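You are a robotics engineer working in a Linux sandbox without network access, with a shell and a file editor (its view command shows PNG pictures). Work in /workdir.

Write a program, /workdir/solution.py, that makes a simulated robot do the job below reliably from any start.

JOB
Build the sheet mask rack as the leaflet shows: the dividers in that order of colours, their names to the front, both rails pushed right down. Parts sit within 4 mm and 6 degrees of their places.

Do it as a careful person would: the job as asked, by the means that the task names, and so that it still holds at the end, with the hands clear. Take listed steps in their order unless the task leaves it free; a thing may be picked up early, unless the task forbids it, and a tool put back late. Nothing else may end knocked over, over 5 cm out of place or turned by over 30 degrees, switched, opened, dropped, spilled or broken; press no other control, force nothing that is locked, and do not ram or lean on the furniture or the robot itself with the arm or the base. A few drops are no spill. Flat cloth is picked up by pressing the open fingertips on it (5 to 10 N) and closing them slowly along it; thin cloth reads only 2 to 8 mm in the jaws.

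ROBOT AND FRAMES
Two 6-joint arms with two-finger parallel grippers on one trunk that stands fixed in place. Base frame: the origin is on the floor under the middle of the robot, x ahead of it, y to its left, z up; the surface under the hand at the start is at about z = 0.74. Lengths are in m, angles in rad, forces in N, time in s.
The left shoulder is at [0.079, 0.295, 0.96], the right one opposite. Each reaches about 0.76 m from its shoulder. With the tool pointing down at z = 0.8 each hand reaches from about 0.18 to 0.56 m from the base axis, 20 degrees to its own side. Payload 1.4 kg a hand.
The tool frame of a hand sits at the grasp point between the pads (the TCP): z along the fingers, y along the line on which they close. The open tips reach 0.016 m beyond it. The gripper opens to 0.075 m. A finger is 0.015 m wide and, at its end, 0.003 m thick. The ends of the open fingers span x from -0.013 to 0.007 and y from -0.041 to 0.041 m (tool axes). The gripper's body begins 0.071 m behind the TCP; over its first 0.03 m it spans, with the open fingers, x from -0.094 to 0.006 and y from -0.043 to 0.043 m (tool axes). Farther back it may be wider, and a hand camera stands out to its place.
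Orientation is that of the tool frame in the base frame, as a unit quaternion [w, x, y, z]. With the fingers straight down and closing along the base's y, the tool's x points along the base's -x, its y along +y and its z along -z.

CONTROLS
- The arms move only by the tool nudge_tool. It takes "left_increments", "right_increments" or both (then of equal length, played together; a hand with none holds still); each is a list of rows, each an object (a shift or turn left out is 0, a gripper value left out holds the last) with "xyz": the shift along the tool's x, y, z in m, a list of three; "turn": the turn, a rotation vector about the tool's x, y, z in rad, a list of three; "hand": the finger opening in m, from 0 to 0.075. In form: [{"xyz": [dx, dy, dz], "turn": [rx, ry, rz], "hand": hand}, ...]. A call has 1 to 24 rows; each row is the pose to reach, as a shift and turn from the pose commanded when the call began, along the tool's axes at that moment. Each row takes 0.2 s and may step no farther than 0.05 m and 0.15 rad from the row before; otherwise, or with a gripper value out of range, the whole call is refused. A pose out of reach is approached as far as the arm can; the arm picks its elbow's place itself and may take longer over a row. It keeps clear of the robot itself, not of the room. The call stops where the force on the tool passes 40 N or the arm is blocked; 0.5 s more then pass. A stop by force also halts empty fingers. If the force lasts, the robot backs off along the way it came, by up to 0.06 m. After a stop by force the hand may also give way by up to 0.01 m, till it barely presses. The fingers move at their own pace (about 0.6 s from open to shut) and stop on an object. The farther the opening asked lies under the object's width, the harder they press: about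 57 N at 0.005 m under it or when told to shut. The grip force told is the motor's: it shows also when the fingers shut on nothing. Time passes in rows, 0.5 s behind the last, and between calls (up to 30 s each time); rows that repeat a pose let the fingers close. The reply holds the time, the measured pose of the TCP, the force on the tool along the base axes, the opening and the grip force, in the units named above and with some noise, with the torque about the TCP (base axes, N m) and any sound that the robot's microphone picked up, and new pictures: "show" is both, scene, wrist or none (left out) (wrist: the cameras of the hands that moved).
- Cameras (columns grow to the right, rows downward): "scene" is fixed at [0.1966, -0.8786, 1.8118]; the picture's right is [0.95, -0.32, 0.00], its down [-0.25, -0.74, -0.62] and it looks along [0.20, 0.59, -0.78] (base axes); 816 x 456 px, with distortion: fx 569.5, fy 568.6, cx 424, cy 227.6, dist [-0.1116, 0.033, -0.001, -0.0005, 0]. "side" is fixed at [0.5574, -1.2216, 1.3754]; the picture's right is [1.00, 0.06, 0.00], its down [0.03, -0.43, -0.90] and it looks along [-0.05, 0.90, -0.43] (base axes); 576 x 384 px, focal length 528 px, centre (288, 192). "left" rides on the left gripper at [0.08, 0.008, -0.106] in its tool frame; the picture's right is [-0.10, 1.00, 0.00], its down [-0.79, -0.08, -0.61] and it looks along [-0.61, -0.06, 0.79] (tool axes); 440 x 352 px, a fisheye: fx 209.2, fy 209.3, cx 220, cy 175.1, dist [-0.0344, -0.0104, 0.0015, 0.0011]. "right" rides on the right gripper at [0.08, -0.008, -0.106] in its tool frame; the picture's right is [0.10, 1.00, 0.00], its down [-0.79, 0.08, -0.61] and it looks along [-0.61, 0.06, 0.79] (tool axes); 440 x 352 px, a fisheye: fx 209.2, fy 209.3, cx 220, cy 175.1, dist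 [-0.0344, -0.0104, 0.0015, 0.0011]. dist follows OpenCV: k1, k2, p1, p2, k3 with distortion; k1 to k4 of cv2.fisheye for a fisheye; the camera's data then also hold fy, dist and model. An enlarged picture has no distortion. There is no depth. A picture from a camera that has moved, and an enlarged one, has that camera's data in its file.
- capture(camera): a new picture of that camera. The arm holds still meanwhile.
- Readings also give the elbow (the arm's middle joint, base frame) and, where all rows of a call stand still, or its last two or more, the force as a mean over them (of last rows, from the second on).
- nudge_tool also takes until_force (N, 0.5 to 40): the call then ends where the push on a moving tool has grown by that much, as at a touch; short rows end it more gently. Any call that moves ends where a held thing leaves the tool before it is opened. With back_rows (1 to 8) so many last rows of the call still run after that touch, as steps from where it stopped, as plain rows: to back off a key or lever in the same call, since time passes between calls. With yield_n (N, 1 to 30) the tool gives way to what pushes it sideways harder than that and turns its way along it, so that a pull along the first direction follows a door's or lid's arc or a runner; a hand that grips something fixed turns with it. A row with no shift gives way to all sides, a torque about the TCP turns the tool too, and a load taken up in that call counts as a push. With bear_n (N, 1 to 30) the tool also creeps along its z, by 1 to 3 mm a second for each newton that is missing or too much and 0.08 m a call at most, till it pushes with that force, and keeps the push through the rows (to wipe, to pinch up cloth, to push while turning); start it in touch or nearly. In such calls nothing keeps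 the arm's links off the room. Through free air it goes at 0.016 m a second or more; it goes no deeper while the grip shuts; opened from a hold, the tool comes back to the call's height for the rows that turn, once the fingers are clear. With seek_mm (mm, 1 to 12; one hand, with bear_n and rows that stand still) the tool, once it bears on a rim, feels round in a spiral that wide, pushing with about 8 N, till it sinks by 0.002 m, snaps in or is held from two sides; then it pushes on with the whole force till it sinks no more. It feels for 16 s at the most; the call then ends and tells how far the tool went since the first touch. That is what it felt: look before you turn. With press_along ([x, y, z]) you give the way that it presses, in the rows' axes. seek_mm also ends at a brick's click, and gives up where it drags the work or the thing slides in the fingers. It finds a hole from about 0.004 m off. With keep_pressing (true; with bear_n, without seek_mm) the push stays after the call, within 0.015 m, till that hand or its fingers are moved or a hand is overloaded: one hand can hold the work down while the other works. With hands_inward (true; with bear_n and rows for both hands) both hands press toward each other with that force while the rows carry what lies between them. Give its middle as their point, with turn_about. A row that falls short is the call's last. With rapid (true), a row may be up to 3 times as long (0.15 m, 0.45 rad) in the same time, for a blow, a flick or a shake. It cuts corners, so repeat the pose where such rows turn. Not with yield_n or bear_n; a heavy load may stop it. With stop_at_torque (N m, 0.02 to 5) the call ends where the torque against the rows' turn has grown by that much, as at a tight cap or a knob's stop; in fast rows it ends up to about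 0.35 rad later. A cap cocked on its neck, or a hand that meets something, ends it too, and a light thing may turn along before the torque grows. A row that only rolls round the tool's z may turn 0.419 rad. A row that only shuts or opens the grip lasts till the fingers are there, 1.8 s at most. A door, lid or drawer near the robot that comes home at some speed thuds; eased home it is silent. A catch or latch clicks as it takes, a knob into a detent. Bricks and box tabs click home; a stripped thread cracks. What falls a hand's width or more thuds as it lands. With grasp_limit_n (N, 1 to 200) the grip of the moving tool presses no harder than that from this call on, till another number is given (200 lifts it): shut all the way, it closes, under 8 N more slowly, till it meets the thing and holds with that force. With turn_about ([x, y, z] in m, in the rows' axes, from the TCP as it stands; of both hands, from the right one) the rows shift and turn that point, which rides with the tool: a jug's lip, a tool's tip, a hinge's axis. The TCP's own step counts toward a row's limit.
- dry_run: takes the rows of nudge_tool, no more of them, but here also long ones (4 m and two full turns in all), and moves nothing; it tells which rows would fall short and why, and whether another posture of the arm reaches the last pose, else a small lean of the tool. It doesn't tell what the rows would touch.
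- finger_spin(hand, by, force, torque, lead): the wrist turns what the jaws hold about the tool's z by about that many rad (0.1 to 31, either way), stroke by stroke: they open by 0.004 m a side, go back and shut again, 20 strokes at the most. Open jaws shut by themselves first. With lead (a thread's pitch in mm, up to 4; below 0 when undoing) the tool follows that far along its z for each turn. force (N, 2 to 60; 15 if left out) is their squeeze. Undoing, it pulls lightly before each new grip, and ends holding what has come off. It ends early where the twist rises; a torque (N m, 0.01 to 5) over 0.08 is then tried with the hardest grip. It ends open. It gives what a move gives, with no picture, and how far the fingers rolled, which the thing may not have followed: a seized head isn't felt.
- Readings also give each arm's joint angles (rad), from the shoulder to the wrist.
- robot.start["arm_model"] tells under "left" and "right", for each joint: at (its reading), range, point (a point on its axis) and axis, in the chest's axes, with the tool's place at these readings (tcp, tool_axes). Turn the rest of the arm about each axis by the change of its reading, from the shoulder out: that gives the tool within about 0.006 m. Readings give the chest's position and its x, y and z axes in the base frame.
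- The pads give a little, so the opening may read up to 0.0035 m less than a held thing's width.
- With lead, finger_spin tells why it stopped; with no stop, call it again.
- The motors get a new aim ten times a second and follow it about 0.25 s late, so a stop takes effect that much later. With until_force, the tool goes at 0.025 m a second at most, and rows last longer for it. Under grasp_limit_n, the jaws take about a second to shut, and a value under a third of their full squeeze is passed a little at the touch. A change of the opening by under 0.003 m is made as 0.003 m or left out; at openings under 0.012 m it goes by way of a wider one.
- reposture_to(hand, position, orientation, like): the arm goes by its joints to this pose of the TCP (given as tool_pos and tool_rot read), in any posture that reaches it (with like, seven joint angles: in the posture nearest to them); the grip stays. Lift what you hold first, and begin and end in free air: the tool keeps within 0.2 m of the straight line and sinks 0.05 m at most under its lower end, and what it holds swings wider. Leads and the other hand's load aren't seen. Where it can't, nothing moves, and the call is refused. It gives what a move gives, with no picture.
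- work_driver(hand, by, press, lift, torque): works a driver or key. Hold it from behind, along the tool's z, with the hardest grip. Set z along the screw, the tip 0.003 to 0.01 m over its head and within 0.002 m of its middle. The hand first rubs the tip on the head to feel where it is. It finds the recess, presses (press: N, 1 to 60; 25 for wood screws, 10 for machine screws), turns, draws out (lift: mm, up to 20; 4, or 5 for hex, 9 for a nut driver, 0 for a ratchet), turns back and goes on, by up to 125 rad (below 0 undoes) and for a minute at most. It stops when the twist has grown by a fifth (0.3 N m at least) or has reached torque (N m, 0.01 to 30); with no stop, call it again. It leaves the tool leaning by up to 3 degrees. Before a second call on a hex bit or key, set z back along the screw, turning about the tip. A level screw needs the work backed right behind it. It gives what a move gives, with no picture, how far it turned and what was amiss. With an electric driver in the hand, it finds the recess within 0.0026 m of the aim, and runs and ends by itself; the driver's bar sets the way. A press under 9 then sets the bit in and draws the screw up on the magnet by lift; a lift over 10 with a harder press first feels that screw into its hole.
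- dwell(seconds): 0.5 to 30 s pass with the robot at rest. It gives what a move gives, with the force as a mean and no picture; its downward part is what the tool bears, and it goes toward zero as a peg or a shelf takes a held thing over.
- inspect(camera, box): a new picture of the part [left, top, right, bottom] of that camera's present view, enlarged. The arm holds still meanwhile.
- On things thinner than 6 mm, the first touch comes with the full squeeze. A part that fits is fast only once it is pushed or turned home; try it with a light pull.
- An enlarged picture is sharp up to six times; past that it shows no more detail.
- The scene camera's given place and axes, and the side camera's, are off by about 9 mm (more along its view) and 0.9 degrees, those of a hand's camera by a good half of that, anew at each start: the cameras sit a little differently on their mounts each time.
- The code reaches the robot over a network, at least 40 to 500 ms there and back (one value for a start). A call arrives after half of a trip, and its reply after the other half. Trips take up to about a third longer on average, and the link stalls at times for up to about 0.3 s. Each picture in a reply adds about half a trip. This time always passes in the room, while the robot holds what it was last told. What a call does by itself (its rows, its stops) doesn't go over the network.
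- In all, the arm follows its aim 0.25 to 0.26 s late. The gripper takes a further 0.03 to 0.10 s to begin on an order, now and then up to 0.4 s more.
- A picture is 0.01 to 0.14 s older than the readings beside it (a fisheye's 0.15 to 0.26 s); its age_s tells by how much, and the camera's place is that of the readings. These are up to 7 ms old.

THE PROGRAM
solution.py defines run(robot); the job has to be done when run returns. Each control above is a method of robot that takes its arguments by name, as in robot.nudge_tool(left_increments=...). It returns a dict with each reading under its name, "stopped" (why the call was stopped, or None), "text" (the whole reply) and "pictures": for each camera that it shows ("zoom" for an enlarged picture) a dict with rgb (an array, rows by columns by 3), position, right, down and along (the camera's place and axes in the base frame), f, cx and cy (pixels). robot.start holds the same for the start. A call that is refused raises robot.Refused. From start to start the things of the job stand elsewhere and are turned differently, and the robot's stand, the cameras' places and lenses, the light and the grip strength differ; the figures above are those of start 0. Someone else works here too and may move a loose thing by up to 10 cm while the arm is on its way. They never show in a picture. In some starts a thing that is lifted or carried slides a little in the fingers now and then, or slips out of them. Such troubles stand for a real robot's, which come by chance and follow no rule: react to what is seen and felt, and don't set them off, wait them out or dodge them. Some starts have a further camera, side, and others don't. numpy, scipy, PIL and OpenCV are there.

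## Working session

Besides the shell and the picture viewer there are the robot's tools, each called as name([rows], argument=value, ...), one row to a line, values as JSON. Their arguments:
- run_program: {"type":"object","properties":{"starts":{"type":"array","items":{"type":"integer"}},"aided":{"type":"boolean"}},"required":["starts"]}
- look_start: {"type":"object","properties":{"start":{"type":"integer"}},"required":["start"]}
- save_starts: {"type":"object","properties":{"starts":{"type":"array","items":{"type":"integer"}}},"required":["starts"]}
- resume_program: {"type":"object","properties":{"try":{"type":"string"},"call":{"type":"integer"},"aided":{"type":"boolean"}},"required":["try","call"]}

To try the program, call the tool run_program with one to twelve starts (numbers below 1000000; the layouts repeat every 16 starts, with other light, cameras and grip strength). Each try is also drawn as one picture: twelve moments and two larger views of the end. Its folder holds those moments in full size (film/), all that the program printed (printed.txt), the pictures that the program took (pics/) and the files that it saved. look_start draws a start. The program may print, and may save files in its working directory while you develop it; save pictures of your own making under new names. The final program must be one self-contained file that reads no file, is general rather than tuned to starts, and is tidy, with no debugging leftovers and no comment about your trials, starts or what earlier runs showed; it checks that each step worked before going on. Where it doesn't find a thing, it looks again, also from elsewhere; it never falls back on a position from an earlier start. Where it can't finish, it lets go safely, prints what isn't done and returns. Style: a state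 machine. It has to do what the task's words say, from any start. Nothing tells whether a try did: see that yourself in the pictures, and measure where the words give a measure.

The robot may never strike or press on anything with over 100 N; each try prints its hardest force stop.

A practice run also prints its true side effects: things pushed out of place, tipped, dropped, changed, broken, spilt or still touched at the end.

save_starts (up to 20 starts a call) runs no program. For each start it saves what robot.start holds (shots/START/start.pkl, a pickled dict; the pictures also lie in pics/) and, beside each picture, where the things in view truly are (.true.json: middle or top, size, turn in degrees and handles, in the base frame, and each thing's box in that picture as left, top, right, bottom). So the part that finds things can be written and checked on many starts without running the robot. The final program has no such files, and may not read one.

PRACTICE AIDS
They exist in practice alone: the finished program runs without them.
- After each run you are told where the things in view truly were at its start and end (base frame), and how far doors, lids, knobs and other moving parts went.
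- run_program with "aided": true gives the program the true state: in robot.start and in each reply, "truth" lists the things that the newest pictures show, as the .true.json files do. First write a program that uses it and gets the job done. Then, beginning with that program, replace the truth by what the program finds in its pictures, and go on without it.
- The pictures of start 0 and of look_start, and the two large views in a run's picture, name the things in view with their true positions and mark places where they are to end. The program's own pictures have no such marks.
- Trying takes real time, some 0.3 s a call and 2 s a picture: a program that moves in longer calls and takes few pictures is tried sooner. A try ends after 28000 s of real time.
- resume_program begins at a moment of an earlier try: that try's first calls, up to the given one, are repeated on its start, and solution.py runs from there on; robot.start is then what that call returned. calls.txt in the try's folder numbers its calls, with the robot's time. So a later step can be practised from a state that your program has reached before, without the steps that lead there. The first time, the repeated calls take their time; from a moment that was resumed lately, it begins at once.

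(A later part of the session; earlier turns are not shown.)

```bash
cd /workdir && ls && wc -l src/*.py solution.py
```

```text
__pycache__
_dev.py
_lib.py
build.sh
dev
dry.py
dry_extra.py
drysum.sh
dv.py
exp
fin.py
forces.py
ik2.py
kin.py
mont.py
mounts.pkl
pics
pj.py
reach.py
reach2.py
rp.py
runs
shots
solution.py
src
src_016
start0
t1.py
t10.py
t11.py
t12.py
t13.py
t14.py
t15.py
t2.py
t3.py
t4.py
t5.py
t6.py
t7.pkl
t7.py
t8.py
t9.py
tr.py
ut.py
v
vz.py
    84 src/a_geometry.py
   254 src/b_shapes.py
   241 src/c_vision.py
   219 src/d_arm.py
   305 src/e_cell.py
   267 src/f_planner.py
   532 src/g_job.py
  1902 solution.py
  3804 total
```

```bash
cd /workdir && cat src/a_geometry.py src/b_shapes.py
```

```text
"""Builds the sheet mask rack.

The hand cameras keep a model of the table up to date by fitting the parts' edges to their
pictures. The right hand sets every part while the left hand watches from the side; parts from
the left tray are handed over first. Every part's frame has x to the back, y to the left, z up.
"""
import itertools
from collections import Counter
from contextlib import contextmanager, suppress
from functools import cache

import cv2
import numpy as np
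from scipy.optimize import linear_sum_assignment
from scipy.sparse.csgraph import dijkstra
from scipy.spatial.transform import Rotation

MM = 0.001
DEG = np.pi / 180
EX, EY, EZ = np.eye(3)
TABLE = 0.74


# ---------------------------------------------------------------------------------- geometry

def frame(position=(0, 0, 0), turn=(0, 0, 0)):
    """The pose with this position and rotation vector."""
    pose = np.eye(4)
    pose[:3, :3] = Rotation.from_rotvec(turn).as_matrix()
    pose[:3, 3] = position
    return pose


def from_axes(position, *axes):
    u, _, vt = np.linalg.svd(np.column_stack(axes))
    pose = frame(position)
    pose[:3, :3] = u @ vt
    return pose


def invert(pose):
    return np.linalg.inv(pose)


def transform(pose, points):
    """Points through one pose, or through each of a stack of poses."""
    points = np.asarray(points, float)
    origin = pose[..., :3, 3] if points.ndim == 1 else pose[..., None, :3, 3]
    return points @ np.swapaxes(pose[..., :3, :3], -1, -2) + origin


def difference(a, b):
    """Shift and turn that lead from pose a to pose b, along a's axes."""
    step = invert(a) @ b
    return np.r_[step[:3, 3], Rotation.from_matrix(step[:3, :3]).as_rotvec()]


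def moved(pose, step):
    return pose @ frame(step[:3], step[3:])


def shifted(pose, shift):
    """The pose shifted along the room's axes."""
    return frame(shift) @ pose


def unit(vectors):
    return vectors / np.maximum(np.linalg.norm(vectors, axis=-1, keepdims=True), 1e-12)


def upright(pose):
    """The pose with its z axis set straight up."""
    left = unit(pose[:3, 1] * [1, 1, 0])
    return from_axes(pose[:3, 3], np.cross(left, EZ), left, EZ)


def spread(shift, turn):
    """Six standard deviations, given in millimetres and degrees."""
    return np.r_[np.broadcast_to(shift, 3) * MM, np.broadcast_to(turn, 3) * DEG]


def tool_pose(position, heading, lean):
    """Fingers down, the camera's side towards heading, the tips swung away from it by lean."""
    return frame(position, EZ * heading) @ frame(turn=EY * lean) @ frame(turn=EX * np.pi)


# ------------------------------------------------------------------------------------ shapes

OUTLINE, DARK, SEAM = range(3)
EDGE_STEP = 4 * MM
BACK_OFF = frame(EZ * -45 * MM)


def box_distance(points, low, high):
    beyond = np.maximum(np.multiply(low, MM) - points, points - np.multiply(high, MM))
    return np.linalg.norm(np.maximum(beyond, 0), axis=-1) + np.minimum(beyond.max(-1), 0)


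def rod_distance(points, a, b, radius):
    along = b - a
    share = np.clip(((points - a) * along).sum(-1) / (along * along).sum(-1), 0, 1)
    return np.linalg.norm(points - a - share[..., None] * along, axis=-1) - radius


def lattice(*axes):
    return np.array(list(itertools.product(*axes)), float)


class Shape:
    """A rigid form: edges to look for, a signed distance and points on its surface.

    Measures are given in millimetres and kept in metres.
    """

    def __init__(self, low, high):
        self.low, self.high = np.multiply(low, MM), np.multiply(high, MM)
        self.edges = np.zeros((0, 14))
        self.surface = self.face = np.zeros((0, 3))

    def add_edge(self, a, b, face, other_face, kind=OUTLINE, weight=1.0):
        a, b = np.multiply(a, MM), np.multiply(b, MM)
        length = np.linalg.norm(b - a)
        count = max(1, round(length / EDGE_STEP))
        points = a + (np.arange(count)[:, None] + 0.5) / count * (b - a)
        rest = np.r_[(b - a) / count, face, other_face, kind, weight]
        self.edges = np.vstack([self.edges, np.c_[points, np.tile(rest, (count, 1))]])

    def add_loop(self, corners, face, kind=OUTLINE, weight=1.0, inward=False):
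        """The edges round a face; the corners run anticlockwise about the face's normal."""
        corners = np.asarray(corners, float)
        for a, b in zip(corners, np.roll(corners, -1, 0)):
            side = unit(np.cross(b - a, face))
            self.add_edge(a, b, face, -side if inward else side, kind, weight)

    def backed_off(self, grips):
        """The poses from which the hand goes straight to these grips on the shape."""
        return grips @ BACK_OFF


class Board(Shape):
    """A flat part: an outline in y and z, with a thickness along x."""

    CELL, BORDER = 0.5, 30

    def __init__(self, outline, thickness):
        self.outline = outline = np.array(outline, float)
        half = thickness / 2
        super().__init__([-half, *outline.min(0)], [half, *outline.max(0)])
        self.add_loop(np.insert(outline, 0, half, 1), EX)
        self.add_loop(np.insert(outline, 0, -half, 1)[::-1], -EX)
        sides = unit(np.cross(np.insert(np.roll(outline, -1, 0) - outline, 0, 0, 1), EX))
        for corner, before, after in zip(outline, np.roll(sides, 1, 0), sides):
            if np.cross(before, after)[0] > 0.5:
                self.add_edge([-half, *corner], [half, *corner], before, after)
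        self.origin = outline.min(0) - self.BORDER
        mask = np.zeros(((np.ptp(outline, axis=0) + 2 * self.BORDER) / self.CELL).astype(int)[::-1], np.uint8)
        cv2.fillPoly(mask, [np.round((outline - self.origin) / self.CELL).astype(np.int32)], 1)
        outside, inside = (cv2.distanceTransform(m, cv2.DIST_L2, 5) for m in (1 - mask, mask))
        self.field = (outside - inside + 0.5) * self.CELL * MM
        grid = lattice([0], np.arange(-96, 97, 12) * MM, np.arange(6, 135, 12) * MM)
        rim = self.edges[self.edges[:, 6] > 0.9, :3][::2] * [0, 1, 1]
        self.face = grid[self.face_distance(grid) < -2 * MM]
        self.surface = np.vstack([rim, self.face])

    def face_distance(self, points):
        cell = (points[..., 1:] / MM - self.origin) / self.CELL
        index = np.clip(np.round(cell), 0, np.array(self.field.shape[::-1]) - 1).astype(int)
        return self.field[index[..., 1], index[..., 0]] + np.abs(cell - index).max(-1).round() * self.CELL * MM

    def distance(self, points):
        return np.maximum(np.abs(points[..., 0]) - self.high[0], self.face_distance(points))

    def backed_off(self, grips):
        """Back along the fingers or straight up, whichever takes them off the faces sooner."""
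        ways = np.stack([-grips[:, :3, 2], np.tile(EZ, (len(grips), 1))], 1)
        shifts = np.hstack([ways * step * MM for step in range(45, 131, 5)])
        outline = transform(grips, FingerShape.RIM)
        free = self.face_distance(outline[:, None] + shifts[:, :, None]).min(2) > 6 * MM
        poses = grips.copy()
        poses[:, :3, 3] += shifts[np.arange(len(grips)), free.argmax(1)]
        return poses


def plate_shape(shoulder, tab=None):
    side = [(79, 0), (79, 70), (73, 70), (73, 62), (60, 62), (60, 68), (58, 72),
            (58, shoulder - 4), (54, shoulder)]
    top = [] if tab is None else [(tab + 19, shoulder), (tab + 17, shoulder + 18),
                                  (tab - 17, shoulder + 18), (tab - 19, shoulder)]
    return Board(side + top + [(-y, z) for y, z in side[::-1]], 4)


GROOVES = np.arange(84, -85, -28)


def rail_shape():
    notch = [(-5.3, 0), (-2.35, 4.5), (-2.35, 11), (2.35, 11), (2.35, 4.5), (5.3, 0)]
    teeth = [(y + dy, z) for y in GROOVES[::-1] for dy, z in notch]
    return Board([(-97, 4.5), (-94, 0)] + teeth + [(94, 0), (97, 4.5), (97, 23), (-97, 23)], 12)


class BaseShape(Shape):
    # Where plates stand, the height of its outline, and where a fingertip pulls and pushes it.
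    SLOTS, FLOOR, TOP = GROOVES * MM, 7 * MM, 23 * MM
    HOOKS = np.array([(-84, 0, 16), (-110, 0, 12)]) * MM

    def __init__(self):
        super().__init__([-104, -90, 0], [104, 90, 23])
        corners = np.array([(104, 90), (-104, 90), (-104, -90), (104, -90)])
        self.add_loop(np.insert(corners, 2, 23, 1), EZ, weight=1.5)
        self.add_loop(np.insert(corners, 2, 0, 1)[::-1], -EZ, weight=0.5)
        for x, side in itertools.product(GROOVES, (-1, 1)):
            wall = x + side * 2.35
            self.add_edge([wall, -78, 21.5], [wall, 78, 21.5], EZ, -side * EX, DARK, 0.7)
            self.add_edge([x - 2, side * 80, 21.5], [x + 2, side * 80, 21.5], EZ, -side * EY, DARK, 2)
        self.surface = lattice(np.linspace(-104, 104, 12), np.linspace(-90, 90, 10), [23]) * MM
        self.face = lattice(GROOVES[1:] + 14, range(-70, 71, 20), [23]) * MM

    def distance(self, points):
        return box_distance(points, [-104, -90, -50], [104, 90, 21.4])


class TrayShape(Shape):
    SLOTS, FLOOR, TOP = np.array([105, 60, 15, -30]) * MM, 4 * MM, 12 * MM
    HOOKS = np.array([(-131, 0, 7.5), (-147, 0, 7)]) * MM

    def __init__(self):
        super().__init__([-140, -115, 0], [140, 115, 20])
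        self.add_loop(self.ring(0, 12), EZ)
        self.add_loop(self.ring(3, 12), EZ, SEAM, 0.5, inward=True)
        self.add_loop(self.ring(0, 0)[::-1], -EZ, weight=0.5)
        self.surface = self.edges[self.edges[:, 12] == SEAM, :3][::3]
        self.face = lattice(range(-125, 126, 25), [-100, -85, -55, 55, 85, 100], [4]) * MM

    @staticmethod
    def ring(inset, height, radius=12):
        angles = np.radians(np.repeat([0, 90, 180, 270], 3) + np.tile([0, 45, 90], 4))
        centres = np.repeat([(1, 1), (-1, 1), (-1, -1), (1, -1)], 3, 0) * [140 - radius, 115 - radius]
        return np.insert(centres + (radius - inset) * np.c_[np.cos(angles), np.sin(angles)], 2, height, 1)

    def distance(self, points):
        dish = np.maximum(box_distance(points, [-139, -114, -50], [139, 114, 12]),
                          -box_distance(points, [-137, -112, 4], [137, 112, 90]))
        return np.minimum(dish, box_distance(points, [-38, -45, 0], [113, 45, 20]))


class FingerShape(Shape):
    """One finger, its pad at y = 0 and its back on the given side."""

    PROFILE = np.array([(-96, -55), (-75, -51), (-57, -43), (-45, -32), (-5, 16)])
    BACK = np.array([(-53, 25.5), (-15, 8), (16, 3.3)])
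    RIM = np.vstack([np.linspace([-5, 0, 16], [-57, 0, -43], 6), np.linspace([7, 0, 16], [7, 0, -40], 4)]) * MM

    def __init__(self, side):
        super().__init__([-96, min(0, 26 * side), -64], [7, max(0, 26 * side), 16])
        self.side = side
        outline = [([6, 0.8, 14.7], [6, 2.2, 14.7], -EZ, 6), ([6, 2.35, 13], [7, 6.4, -13], -EY, 1.5),
                   ([7, 6.4, -13], [8.5, 20.8, -50], -EY, 0.7), ([-9, -0.4, 13], [-48, 1.9, -30], EY, 0.5)]
        mirror = np.array([1, side, 1])
        for a, b, dark_side, weight in outline:
            self.add_edge(a * mirror, b * mirror, unit(EX - EZ), dark_side * mirror, DARK, weight)
        profile = np.vstack([self.PROFILE, [(-25, -8), (7, 16), (7, -15), (7, -53)]])
        thickness = np.interp(profile[:, 1], *self.BACK.T)
        self.surface = np.vstack([np.insert(profile, 1, y, 1) for y in (0, side * thickness)]) * MM

    def distance(self, points):
        x, y, z = np.moveaxis(points / MM, -1, 0)
        profile = np.maximum.reduce([x - 7, -96 - x, z - 16, -64 - z,
                                     0.7 * (z - np.interp(x, *self.PROFILE.T))])
        across = np.maximum(-self.side * y, 0.92 * (self.side * y - np.interp(z, *self.BACK.T)))
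        return np.maximum(profile, across) * MM


class PalmShape(Shape):
    """The gripper's body with its motors and the camera on its stalk."""

    RODS = np.array([[-44, 0, -100, -44, 0, -175], [-20, 0, -126, 80, 0, -126],
                     [89, -3, -121, 89, 3, -121]]).reshape(3, 2, 3) * MM
    RADII = np.array([33, 6, 17]) * MM

    def __init__(self):
        super().__init__([-96, -42, -208], [106, 42, -64])
        self.surface = np.vstack([lattice([-96, -44, 7], [-42, 0, 42], [-88, -64]),
                                  lattice([-72, -16], [-20, 20], [-120, -155, -190]),
                                  lattice([77, 103], [-15, 15], [-135, -108]),
                                  [(20, 0, -126), (50, 0, -126)]]) * MM

    def distance(self, points):
        rods = [rod_distance(points, a, b, radius) for (a, b), radius in zip(self.RODS, self.RADII)]
        return np.minimum.reduce(rods + [box_distance(points, [-96, -42, -88], [7, 42, -64])])


GRIPPER = (FingerShape, PalmShape)


class Body:
    """A thing of the model, placed relative to the body that carries it."""

    def __init__(self, name, shape=None, colour=None, parent=None, local=np.eye(4)):
        self.name, self.shape, self.colour = name, shape, colour
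        self.parent, self.local = parent, local

    @property
    def pose(self):
        return self.local if self.parent is None else self.parent.pose @ self.local

    @property
    def rest_pose(self):
        """The pose that counts for keeping clear of it."""
        return self.pose

    @contextmanager
    def imagined_at(self, local):
        before, self.local = self.local, local
        try:
            yield
        finally:
            self.local = before

    def attach(self, parent):
        self.local = self.pose if parent is None else invert(parent.pose) @ self.pose
        self.parent = parent

    def rides_on(self, body):
        return self is body or (self.parent is not None and self.parent.rides_on(body))

    def blocks(self, eye, points, margin):
        """Which of the points this body hides from the eye."""
        into = invert(self.pose)
        eye = transform(into, eye)
        rays = transform(into, points) - eye
        rays[rays == 0] = 1e-9
        near, far = (self.shape.low - margin - eye) / rays, (self.shape.high + margin - eye) / rays
        enter = np.maximum(np.minimum(near, far).max(1), 0.04 / np.linalg.norm(rays, axis=1))
        leave = np.minimum(np.maximum(near, far).min(1), 1 - 2 * MM / np.linalg.norm(rays, axis=1))
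        hit = enter < leave
        steps = np.linspace(enter[hit], leave[hit], 8 if isinstance(self.shape, Board) else 24)
        hit[hit] = (self.shape.distance(eye + steps[..., None] * rays[hit]) < margin).any(0)
        return hit
```

```bash
cd /workdir && cat src/c_vision.py src/d_arm.py
```

```text
# ------------------------------------------------------------------------------------ vision

# The stretch of log chroma (red over green, blue over both) that each colour covers from its
# palest to its fullest, and the darkest and brightest it gets.
COLOURS = {
    "white": ((0.02, -0.05), (0.07, -0.17), 45, 255),
    "grey": ((0.03, -0.10), (0.08, -0.20), 45, 255),
    "wood": ((0.17, -0.38), (0.30, -0.75), 25, 255),
    "olive": ((0.12, -0.28), (0.28, -0.85), 0, 95),
    "honey": ((0.18, -0.65), (0.30, -1.90), 15, 255),
    "pomegranate": ((0.24, -0.14), (0.90, -0.08), 15, 255),
    "aloe": ((-0.12, -0.22), (-1.10, -0.32), 10, 255),
    "cucumber": ((-0.14, -0.10), (-1.50, 0.58), 10, 255),
    "blueberry": ((0.00, 0.05), (-0.35, 0.85), 10, 255),
}


def likeness(rgb, colour):
    """From 0 to 1: how much each pixel is of that colour."""
    if colour is None:
        return np.ones(rgb.shape[:-1])
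    pale, full, darkest, brightest = COLOURS[colour]
    red, green, blue = np.moveaxis(np.log(rgb + 6), -1, 0)
    chroma = np.stack([red - green, blue - (red + green) / 2], -1)
    miss = rod_distance(chroma, np.array(pale), np.array(full), 0)
    tolerance = 0.07 + 0.12 * np.linalg.norm(chroma - COLOURS["white"][1], axis=-1)
    light = rgb.mean(-1)
    outside = np.maximum(np.maximum(darkest - light, light - brightest), 0)
    return np.exp(-(miss / tolerance) ** 2 - (outside / 20) ** 2)


class View:
    """One picture, taken by a camera of the model."""

    def __init__(self, picture, camera):
        self.camera = camera
        self.rgb = cv2.GaussianBlur(picture["rgb"].astype(np.float32), (0, 0), 0.7)
        self.size = np.array(self.rgb.shape[1::-1])
        self.focal = np.array([picture["f"], picture.get("fy", picture["f"])])
        self.centre = np.array([picture["cx"], picture["cy"]])
        self.bend = picture.get("dist")

    def project(self, points):
        """The pixels of points in the room; what the lens cannot see lands far outside."""
        local = transform(invert(self.camera.pose), points)
        off_axis = np.maximum(np.linalg.norm(local[..., :2], axis=-1), 1e-9)
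        angle = np.arctan2(off_axis, local[..., 2])
        if self.bend is None:
            radius = np.tan(np.minimum(angle, 1.5))
        else:
            radius = angle * np.polyval([*self.bend[::-1], 1], angle ** 2) + 10 * (angle > 1.03)
        return local[..., :2] * (radius / off_axis)[..., None] * self.focal + self.centre

    def contains(self, pixels, border=2):
        return ((pixels > border) & (pixels < self.size - 1 - border)).all(-1)

    def sample(self, pixels, image=None):
        return cv2.remap(self.rgb if image is None else image, pixels.astype(np.float32), None,
                         cv2.INTER_LINEAR, borderMode=cv2.BORDER_REPLICATE)

    def hidden(self, points, bodies, owner=None):
        eye = self.camera.pose[:3, 3]
        hidden = np.zeros(len(points), bool)
        for body in bodies:
            gripper = isinstance(body.shape, GRIPPER)
            margin = -0.4 * MM if body is owner else 1.5 * MM if gripper else 0.0
            hidden[~hidden] = body.blocks(eye, points[~hidden], margin)
        return hidden


class Traces:
    """Points on the model's edges in one view, and the picture's edges that lie across them."""

    KEPT = 6

    def __init__(self, view, body, bodies):
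        self.view, self.body = view, body
        pose, edges = body.pose, body.shape.edges
        points = transform(pose, edges[:, :3])
        step, face, other = (edges[:, i:i + 3] @ pose[:3, :3].T for i in (3, 6, 9))
        sight = unit(view.camera.pose[:3, 3] - points)
        facing, other_facing = (face * sight).sum(1), (other * sight).sum(1)
        pixels = view.project(points)
        kind = edges[:, 12]
        keep = np.where(kind == OUTLINE, np.maximum(facing, other_facing) > 0, facing > 0.3)
        keep &= view.contains(pixels, 4)
        keep[keep] = ~view.hidden(points[keep], bodies, body)
        self.kind = np.where((kind == OUTLINE) & (np.minimum(facing, other_facing) > 0), SEAM, kind)[keep]
        self.points, self.pixels = points[keep], pixels[keep]
        slopes = np.stack([view.project(self.points + axis * 1e-5) - self.pixels for axis in np.eye(3)], -1) / 1e-5
        along = np.einsum("nij,nj->ni", slopes, step[keep])
        outward = np.where(kind[:, None] == DARK, other, face + other)[keep]
        self.across = unit(along[:, ::-1] * [1, -1])
        self.across *= np.sign(np.einsum("ni,nij,nj->n", self.across, slopes, outward) + 1e-9)[:, None]
        self.slope = np.einsum("ni,nij->nj", self.across, slopes)
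        self.weight = edges[keep, 13] * np.minimum(np.linalg.norm(along, axis=1) / 6, 1)
        self.weight *= np.where(self.kind == SEAM, 0.4, 1)

    def leverage(self, body):
        """Pixels across the edges for each of the body's six motions."""
        sign = int(self.body.rides_on(body)) - int(self.view.camera.rides_on(body))
        pose = body.pose
        moment = np.cross(self.points - pose[:3, 3], self.slope)
        return sign * np.hstack([self.slope @ pose[:3, :3], moment @ pose[:3, :3]])

    def search(self, reach):
        """The offsets and strengths of the best picture edges within reach of each point."""
        taps = np.arange(-reach - 4, reach + 5)
        line = self.pixels[:, None] + taps[:, None] * self.across[:, None]
        along = self.across[:, None, ::-1] * [1, -1]
        rgb = sum(self.view.sample(line + k * along) for k in (-1.5, 0, 1.5)) / 3
        change = rgb[:, 5:-3] - rgb[:, 3:-5]
        steep = np.where(self.kind[:, None] == DARK, np.maximum(-change.mean(2), 0),
                         np.sqrt((change ** 2).mean(2)))
        contrast = np.maximum(steep - 1.5, 0) / (rgb[:, 4:-4].mean(2) + 15)
        like = likeness(rgb, self.body.colour)
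        inner, outer = like[:, 2:-6], like[:, 7:-1]
        strength = contrast / (contrast + 0.07) * np.select(
            [self.kind[:, None] == OUTLINE, self.kind[:, None] == SEAM],
            [(0.45 + 0.55 * inner) * (1 - 0.4 * outer), 0.45 + 0.55 * np.minimum(inner, outer)],
            contrast / (contrast + 0.1) * 1.3)
        before, here, after = steep[:, :-2], steep[:, 1:-1], steep[:, 2:]
        peak = (here > before) & (here >= after) & self.view.contains(line[:, 5:-5])
        offsets = taps[5:-5] + 0.5 * (after - before) / np.maximum(2 * here - before - after, 1e-6) * peak
        strength = strength[:, 1:-1] * peak
        best = np.argsort(-strength * (1 - 0.3 * np.abs(offsets) / reach), axis=1)[:, :self.KEPT]
        return np.take_along_axis(offsets, best, 1), np.take_along_axis(strength, best, 1)


def agreement(offsets, strengths, shift, width):
    return strengths * np.exp(-0.5 * ((offsets - shift[:, None]) / width) ** 2)


def scatter_search(lever, weight, offsets, strengths, reach):
    """The motion (in standard deviations) that lays most edges right, by the cross-entropy method."""
    random = np.random.default_rng(0)
    bins = np.arange(-reach, reach + 1)
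    gains, directions = np.linalg.eigh((lever * weight[:, None]).T @ lever / weight.sum())
    directions = directions[:, gains > 0.05]
    if not directions.size:
        return np.zeros(lever.shape[1])
    lever = (lever @ directions).astype(np.float32)
    mean, cover = np.zeros(directions.shape[1]), np.eye(directions.shape[1]) * 1.3
    for width in np.geomspace(max(reach / 7, 2), 1.5, 8):
        table = (strengths[..., None] * np.exp(-0.5 * ((offsets[..., None] - bins) / width) ** 2)).max(1)
        table[:, [0, -1]] = 0
        table = (table * weight[:, None]).astype(np.float32)
        trials = random.multivariate_normal(mean, cover, 500)
        trials[0] = mean
        index = np.clip(trials.astype(np.float32) @ lever.T + (reach + 0.5), 0, 2 * reach).astype(np.int32)
        score = table.ravel()[index + np.arange(len(table)) * len(bins)].sum(1) / weight.sum()
        elite = trials[np.argsort(0.001 * (trials ** 2).sum(1) - score)[:40]]
        mean, cover = elite[:15].mean(0), 0.25 * cover + np.atleast_2d(np.cov(elite.T))
    return directions @ mean


def fit(views, bodies, targets, free, rough=True):
    """Moves the free bodies till the targets' edges lie on those of the pictures.

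    free maps each body to the standard deviations of its six motions.
    """
    origin = {body: body.local for body in free}
    sigma = np.concatenate(list(free.values()))
    for first in (rough, False, False):
        traces = [Traces(view, target, bodies) for view in views for target in targets]
        traces = [trace for trace in traces if trace.weight.sum() > 0.1]
        if not traces:
            return
        lever = np.vstack([np.hstack([trace.leverage(body) for body in free]) for trace in traces]) * sigma
        weight = np.concatenate([trace.weight for trace in traces])
        reach = int(np.clip(2.5 * np.percentile(np.linalg.norm(lever, axis=1), 90), 8, 48)) if first else 8
        offsets, strengths = (np.vstack(part) for part in zip(*(trace.search(reach) for trace in traces)))
        strayed = np.concatenate([difference(origin[body], body.local) for body in free]) / np.maximum(sigma, 1e-9)
        strayed[sigma == 0] = 0
        motion = scatter_search(lever, weight, offsets, strengths, reach) if first else np.zeros(len(sigma))
        for width in (3, 2.5, 2, 1.5, 1.2, 1, 1) if first else (1.5, 1.2, 1, 0.9, 0.9):
            votes = agreement(offsets, strengths, lever @ motion, width)
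            total = votes.sum(1)
            aim = (votes * offsets).sum(1) / (total + 1e-9)
            trust = weight * total / (total + 0.15) / width ** 2
            motion = np.linalg.solve((lever * trust[:, None]).T @ lever + np.eye(len(sigma)),
                                     lever.T @ (trust * aim) - strayed)
        for body, step in zip(free, (motion * sigma).reshape(-1, 6)):
            body.local = moved(body.local, step)


def support(views, bodies, targets):
    """How much of the targets' edges is in sight, and the share of it that the pictures bear out."""
    seen = matched = 0.0
    for view, target in itertools.product(views, targets):
        trace = Traces(view, target, bodies)
        if len(trace.weight):
            best = agreement(*trace.search(5), np.zeros(len(trace.weight)), 1.0).max(1)
            seen += trace.weight.sum()
            matched += trace.weight @ np.minimum(best / 0.2, 1)
    return seen, matched / (seen + 2)


def sweep(view, body, bodies, plane, extent, turns, count=3):
    """The likeliest poses of a body that can slide and turn in the x-y plane of a pose.

    The picture is laid out on that plane and matched with the body's edges and colour there.
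    """
    cell = 2 * MM
    into = invert(plane) @ body.pose
    edges = body.shape.edges
    points, steps = transform(into, edges[:, :3]), edges[:, 3:6] @ into[:3, :3].T
    flat = (np.abs(points[:, 2]) < 2.5 * MM) & (np.abs(steps[:, 2]) < 1 * MM)
    points, steps = points[flat, :2], steps[flat, :2]
    inside = transform(into, body.shape.face)[:, :2]
    half = int(np.linalg.norm(points, axis=1).max() / cell) + 3
    axes = [np.arange(-int(e / cell) - half, int(e / cell) + half + 1) * cell for e in extent]
    grid = transform(plane, np.stack([*np.meshgrid(*axes), np.zeros((len(axes[1]), len(axes[0])))], -1).reshape(-1, 3))
    pixels = view.project(grid)
    seen = view.contains(pixels)
    seen[seen] = ~view.hidden(grid[seen], [other for other in bodies if isinstance(other.shape, GRIPPER)])
    seen = cv2.erode(seen.reshape(len(axes[1]), -1).astype(np.float32), np.ones((3, 3)))
    rgb = view.sample(pixels.reshape(*seen.shape, 2))
    dx, dy = (cv2.Sobel(rgb, -1, *order) / 4 / (rgb.mean(2, keepdims=True) + 15) for order in ((1, 0), (0, 1)))
    grain = ((dx + 1j * dy) ** 2).mean(2)
    grain /= np.abs(grain) + 0.08 ** 2
    maps = np.dstack([grain.real, grain.imag, likeness(rgb, body.colour) - 0.3]) * seen[..., None]
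    maps = cv2.GaussianBlur(maps.astype(np.float32), (0, 0), 1.0)
    found = []
    for turn in turns:
        spin = frame(turn=EZ * turn)[:2, :2]
        model = -((steps @ spin.T) @ [1, 1j]) ** 2
        model /= np.abs(model) * len(model)
        template = np.zeros((2 * half + 1, 2 * half + 1, 3), np.float32)
        for channel, places, values in ((0, points, model.real), (1, points, model.imag), (2, inside, 0.5 / len(inside))):
            columns, rows = (np.round(places @ spin.T / cell).astype(int) + half).T
            np.add.at(template, (rows, columns, channel), values)
        _, score, _, (column, row) = cv2.minMaxLoc(cv2.matchTemplate(maps, template, cv2.TM_CCORR))
        found.append((score, axes[0][column + half], axes[1][row + half], turn))
    best = []
    for _, *place in sorted(found, reverse=True):
        if all((np.abs(np.subtract(place, other)) > [12 * MM, 12 * MM, 7 * DEG]).any() for other in best):
            best.append(place)
    return [plane @ frame([x, y, 0], EZ * turn) @ into for x, y, turn in best[:count]]


# -------------------------------------------------------------------------------------- arms

class Setback(Exception):
    """A step did not work out; the part at hand is begun anew."""


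class Kinematics:
    """Closed-form kinematics of one arm, for stacks of poses and of joint angles."""

    def __init__(self, start, side):
        model, used = start["arm_model"][side], [0, 1, 3, 4, 5, 6]
        chest = from_axes(start["chest position"], *start["chest axes"])
        self.zero, self.limits = np.array(model["at"])[used], np.array(model["range"])[used]
        self.points = transform(chest, np.array(model["point"])[used])
        self.axes = unit(np.array(model["axis"])[used] @ chest[:3, :3].T)
        self.tool = chest @ from_axes(model["tcp"], *model["tool_axes"])
        (tool,), (points,), (axes,) = self.forward(np.array([[0, 0, np.pi / 2, 0, np.pi / 2, 0]]))
        upper, fore = points[2] - points[1], points[3] - points[2]
        wrist = np.r_[points[4, :2], points[5, 2]]
        self.column = points[0, :2]
        self.shoulder = np.array([points[1, 0] - points[0, 0], points[1, 2]])
        self.lengths = np.hypot(*upper[::2]), np.hypot(*fore[::2]), wrist[0] - points[3, 0]
        self.slopes = np.arctan2(upper[2], upper[0]), np.arctan2(fore[2], fore[0])
        self.signs = np.sign([axes[0, 2], axes[4, 2], axes[5, 0]])
        self.wrist = transform(invert(tool), wrist)

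    def forward(self, joints):
        """The tool's poses, and a point on each joint's axis with that axis."""
        pose, points, axes = np.tile(np.eye(4), (len(joints), 1, 1)), [], []
        for angles, point, axis in zip((joints - self.zero).T, self.points, self.axes):
            points.append(transform(pose, point))
            axes.append(pose[:, :3, :3] @ axis)
            joint = np.tile(np.eye(4), (len(joints), 1, 1))
            joint[:, :3, :3] = Rotation.from_rotvec(angles[:, None] * axis).as_matrix()
            joint[:, :3, 3] = point - joint[:, :3, :3] @ point
            pose = pose @ joint
        return pose @ self.tool, np.stack(points, 1), np.stack(axes, 1)

    def inverse(self, poses):
        """Joint angles, and the reach that is left (below zero where a pose is out of reach)."""
        upper, fore, link = self.lengths
        wrist = transform(poses, self.wrist)
        dx, dy = (wrist[:, :2] - self.column).T
        swing = np.arctan2(dy, dx)
        cos, sin = np.cos(swing), np.sin(swing)
        x, z = poses[:, :3, 0], poses[:, :3, 2]
        pitch = np.arctan2(z[:, 2], z[:, 0] * cos + z[:, 1] * sin)
        pitch -= 2 * np.pi * (pitch > np.pi / 2)
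        out = np.hypot(dx, dy) - link * np.cos(pitch) - self.shoulder[0]
        up = wrist[:, 2] - link * np.sin(pitch) - self.shoulder[1]
        span = np.hypot(out, up)
        bend = np.arccos(np.clip((span ** 2 - upper ** 2 - fore ** 2) / (2 * upper * fore), -1, 1))
        lift = self.slopes[0] - np.arctan2(up, out) - np.arctan2(fore * np.sin(bend), upper + fore * np.cos(bend))
        elbow = bend - self.slopes[0] + self.slopes[1]
        sway = np.arcsin(np.clip(z[:, 1] * cos - z[:, 0] * sin, -1, 1))
        level = np.c_[np.sin(pitch) * cos, np.sin(pitch) * sin, -np.cos(pitch)]
        roll = np.arctan2((np.cross(level, x) * z).sum(1), (level * x).sum(1))
        joints = np.c_[self.signs[0] * swing, lift, np.pi / 2 + elbow, -pitch - lift - elbow,
                       np.pi / 2 + self.signs[1] * sway, self.signs[2] * roll]
        room = np.minimum(joints - self.limits[:, 0], self.limits[:, 1] - joints).min(1)
        return joints, np.minimum(upper + fore - span, 0.25 * (room - 0.03))


class Arm:
    """One arm with its hand in the model. Poses are true ones: the readings' error is learnt."""

    # Offsets of the joints, their sag, and the model's place against the robot's frame.
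    ERROR_SIZES = np.r_[np.array([1.5, 2, 2, 2, 2, 2, 0, 2, 2, 8, 4, 0]) * DEG, spread([10, 10, 4], [0.4, 0.4, 2.5])]
    LOOK_NOISE = spread(2, 0.5)

    def __init__(self, robot, side):
        self.robot, self.side = robot, side
        self.sign = 1 if side == "left" else -1
        self.kinematics = Kinematics(robot.start, side)
        self.hand = Body(side + " hand", PalmShape())
        self.fingers = [Body(side + " finger", FingerShape(s), parent=self.hand) for s in (-1, 1)]
        self.load, self.calibrated, self.fell_short = None, False, False
        self.lessons, self.last_look = [], None
        self.weights, self.cover = np.zeros(len(self.ERROR_SIZES)), np.eye(len(self.ERROR_SIZES))
        self.take_readings(robot.start)
        self.lens = robot.start["pictures"][side]
        mount = from_axes(*(self.lens[key] for key in ("position", "right", "down", "along")))
        self.camera = Body(side + " camera", parent=self.hand, local=invert(self.read) @ mount)

    @property
    def pose(self):
        return self.hand.local

    def take_readings(self, reply):
        w, *xyz = reply[self.side + "_tool_rot"]
        self.read = frame(reply[self.side + "_tool_pos"], Rotation.from_quat([*xyz, w]).as_rotvec())
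        self.width, self.force = reply[self.side + "_grip_width"], np.array(reply[self.side + "_force"])
        self.hand.local = self.offset(self.read[None], self.error(self.read[None]))[0]
        for finger in self.fingers:
            finger.local = frame(EY * finger.shape.side * self.width / 2)

    @staticmethod
    def offset(poses, errors):
        result = poses.copy()
        result[:, :3, 3] += errors[:, :3]
        result[:, :3, :3] = Rotation.from_rotvec(errors[:, 3:]).as_matrix() @ poses[:, :3, :3]
        return result

    def error_terms(self, poses):
        _, points, axes = self.kinematics.forward(self.kinematics.inverse(poses)[0])
        tip, mass = poses[:, None, :3, 3], transform(poses, [-0.044, 0, -0.12])[:, None]
        joints = np.concatenate([np.cross(axes, tip - points), axes], 2)
        sag = joints * (np.cross(mass - points, -EZ) * axes).sum(2)[..., None]
        place = np.tile(np.eye(6), (len(poses), 1, 1))
        place[:, 3:, :3] = np.cross(np.eye(3), tip - [0.45, -0.1, TABLE])
        return np.swapaxes(np.concatenate([joints, sag, place], 1), 1, 2) * self.ERROR_SIZES

    def nearness(self, poses):
        """From 1 at the pose of the last look to 0 far from it."""
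        if self.last_look is None:
            return np.zeros(len(poses))
        gap = poses[:, :3] - self.last_look[0][:3]
        return np.exp(-(gap[:, :, 3] ** 2).sum(1) / 0.15 ** 2 - (gap[:, :, :3] ** 2).sum((1, 2)) / 0.7 ** 2)

    def error(self, poses):
        rest = 0 if self.last_look is None else self.nearness(poses)[:, None] * self.last_look[1]
        return self.error_terms(poses) @ self.weights + rest

    def doubt(self):
        return self.doubt_at(self.read)

    def doubt_at(self, pose):
        """How far the hand may be from where the model has it."""
        terms = self.error_terms(pose[None])[0]
        variance = np.diag(terms @ self.cover @ terms.T) + 2 * self.LOOK_NOISE ** 2
        size = np.sqrt(variance.reshape(2, 3).mean(1)).repeat(3)
        return np.maximum(size * np.sqrt(1 - self.nearness(pose[None])[0]), spread(1.5, 0.4))

    def learn(self):
        """Takes the hand's pose in the model, as a look has just found it, for the true one."""
        error = np.r_[self.pose[:3, 3] - self.read[:3, 3],
                      Rotation.from_matrix(self.pose[:3, :3] @ self.read[:3, :3].T).as_rotvec()]
        terms = self.error_terms(self.read[None])[0]
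        if self.nearness(self.read[None])[0] > 0.9:
            self.lessons.pop()
        self.lessons.append(np.c_[terms, error] / self.LOOK_NOISE[:, None])
        table = np.vstack(self.lessons[-25:])
        self.cover = np.linalg.inv(table[:, :-1].T @ table[:, :-1] + np.eye(len(self.weights)))
        self.weights = self.cover @ table[:, :-1].T @ table[:, -1]
        self.last_look = self.read, error - terms @ self.weights

    def as_read(self, poses):
        """What the readings will say when the hand truly is at these poses."""
        read = poses = np.array(poses)
        for _ in range(3):
            read = self.offset(poses, -self.error(read))
        return read

    def solve(self, poses):
        return self.kinematics.inverse(self.as_read(poses))

    def poses_at(self, joints):
        read = self.kinematics.forward(joints)[0]
        return self.offset(read, self.error(read))

    def rods(self, poses):
        """Ends and radii of the elbow, the forearm and the wrist's motors."""
        _, points, axes = self.kinematics.forward(self.kinematics.inverse(poses)[0])
        wrist = transform(poses, self.kinematics.wrist)
        return [(points[:, 2], 0.6 * points[:, 2] + 0.4 * points[:, 1], 0.07), (points[:, 2], points[:, 3], 0.038),
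                (points[:, 3] - 0.015 * axes[:, 3], points[:, 3] + 0.015 * axes[:, 3], 0.038),
                (wrist - 0.012 * axes[:, 4], wrist + 0.064 * axes[:, 4], 0.036)]

    def run(self, rows, **options):
        reply = self.robot.nudge_tool(**{self.side + "_increments": rows}, **options)
        self.take_readings(reply)
        self.fell_short = any("out of reach" in key for key in reply)
        return reply

    def move(self, *poses, pace=25 * MM, rest=1, **options):
        """Goes through the poses in straight lines. Returns why it was stopped, if it was."""
        path = [self.read]
        for goal in self.as_read(poses):
            origin = path[-1]
            step = difference(origin, goal)
            count = max(1, int(np.ceil(max(np.linalg.norm(step[:3]) / pace, np.linalg.norm(step[3:]) / 0.11) - 0.05)))
            path += [moved(origin, step * (k + 1) / count) for k in range(count)]
        path = path[1:] + path[-1:] * rest
        for first in range(0, len(path), 20):
            steps = [difference(self.read, pose) for pose in path[first:first + 20]]
            if np.linalg.norm(steps[0][:3]) > 0.048 or np.linalg.norm(steps[0][3:]) > 0.145:
                return "fell behind"
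            reply = self.run([{"xyz": step[:3].tolist(), "turn": step[3:].tolist()} for step in steps], **options)
            if reply["stopped"]:
                return reply["stopped"]
        return None

    def home_in(self, goal, tolerance):
        """Moves to the goal, and again as long as the joints' friction leaves the hand short of it."""
        for _ in range(2):
            stopped = self.move(goal, pace=12 * MM, rest=4)
            if stopped or (np.abs(difference(goal, self.pose)) < tolerance).all():
                return stopped
        return None

    def grip(self, opening):
        if abs(opening - self.width) > 1.5 * MM:
            self.run([{"hand": float(opening)}] * 3)

    def take(self, part):
        """Shuts the fingers on the part, which lines up with the pads."""
        self.grip(0)
        if not self.feels(part):
            return False
        local = invert(self.pose) @ part.pose
        normal, left = EY * np.sign(local[1, 0]), unit(local[:3, 1] * [1, 0, 1])
        part.parent, self.load = self.hand, part
        part.local = from_axes(local[:3, 3] * [1, 0, 1], normal, left, np.cross(normal, left))
        return True

    def feels(self, part):
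        return -2.6 * MM < self.width - 2 * part.shape.high[0] < 1.5 * MM
```

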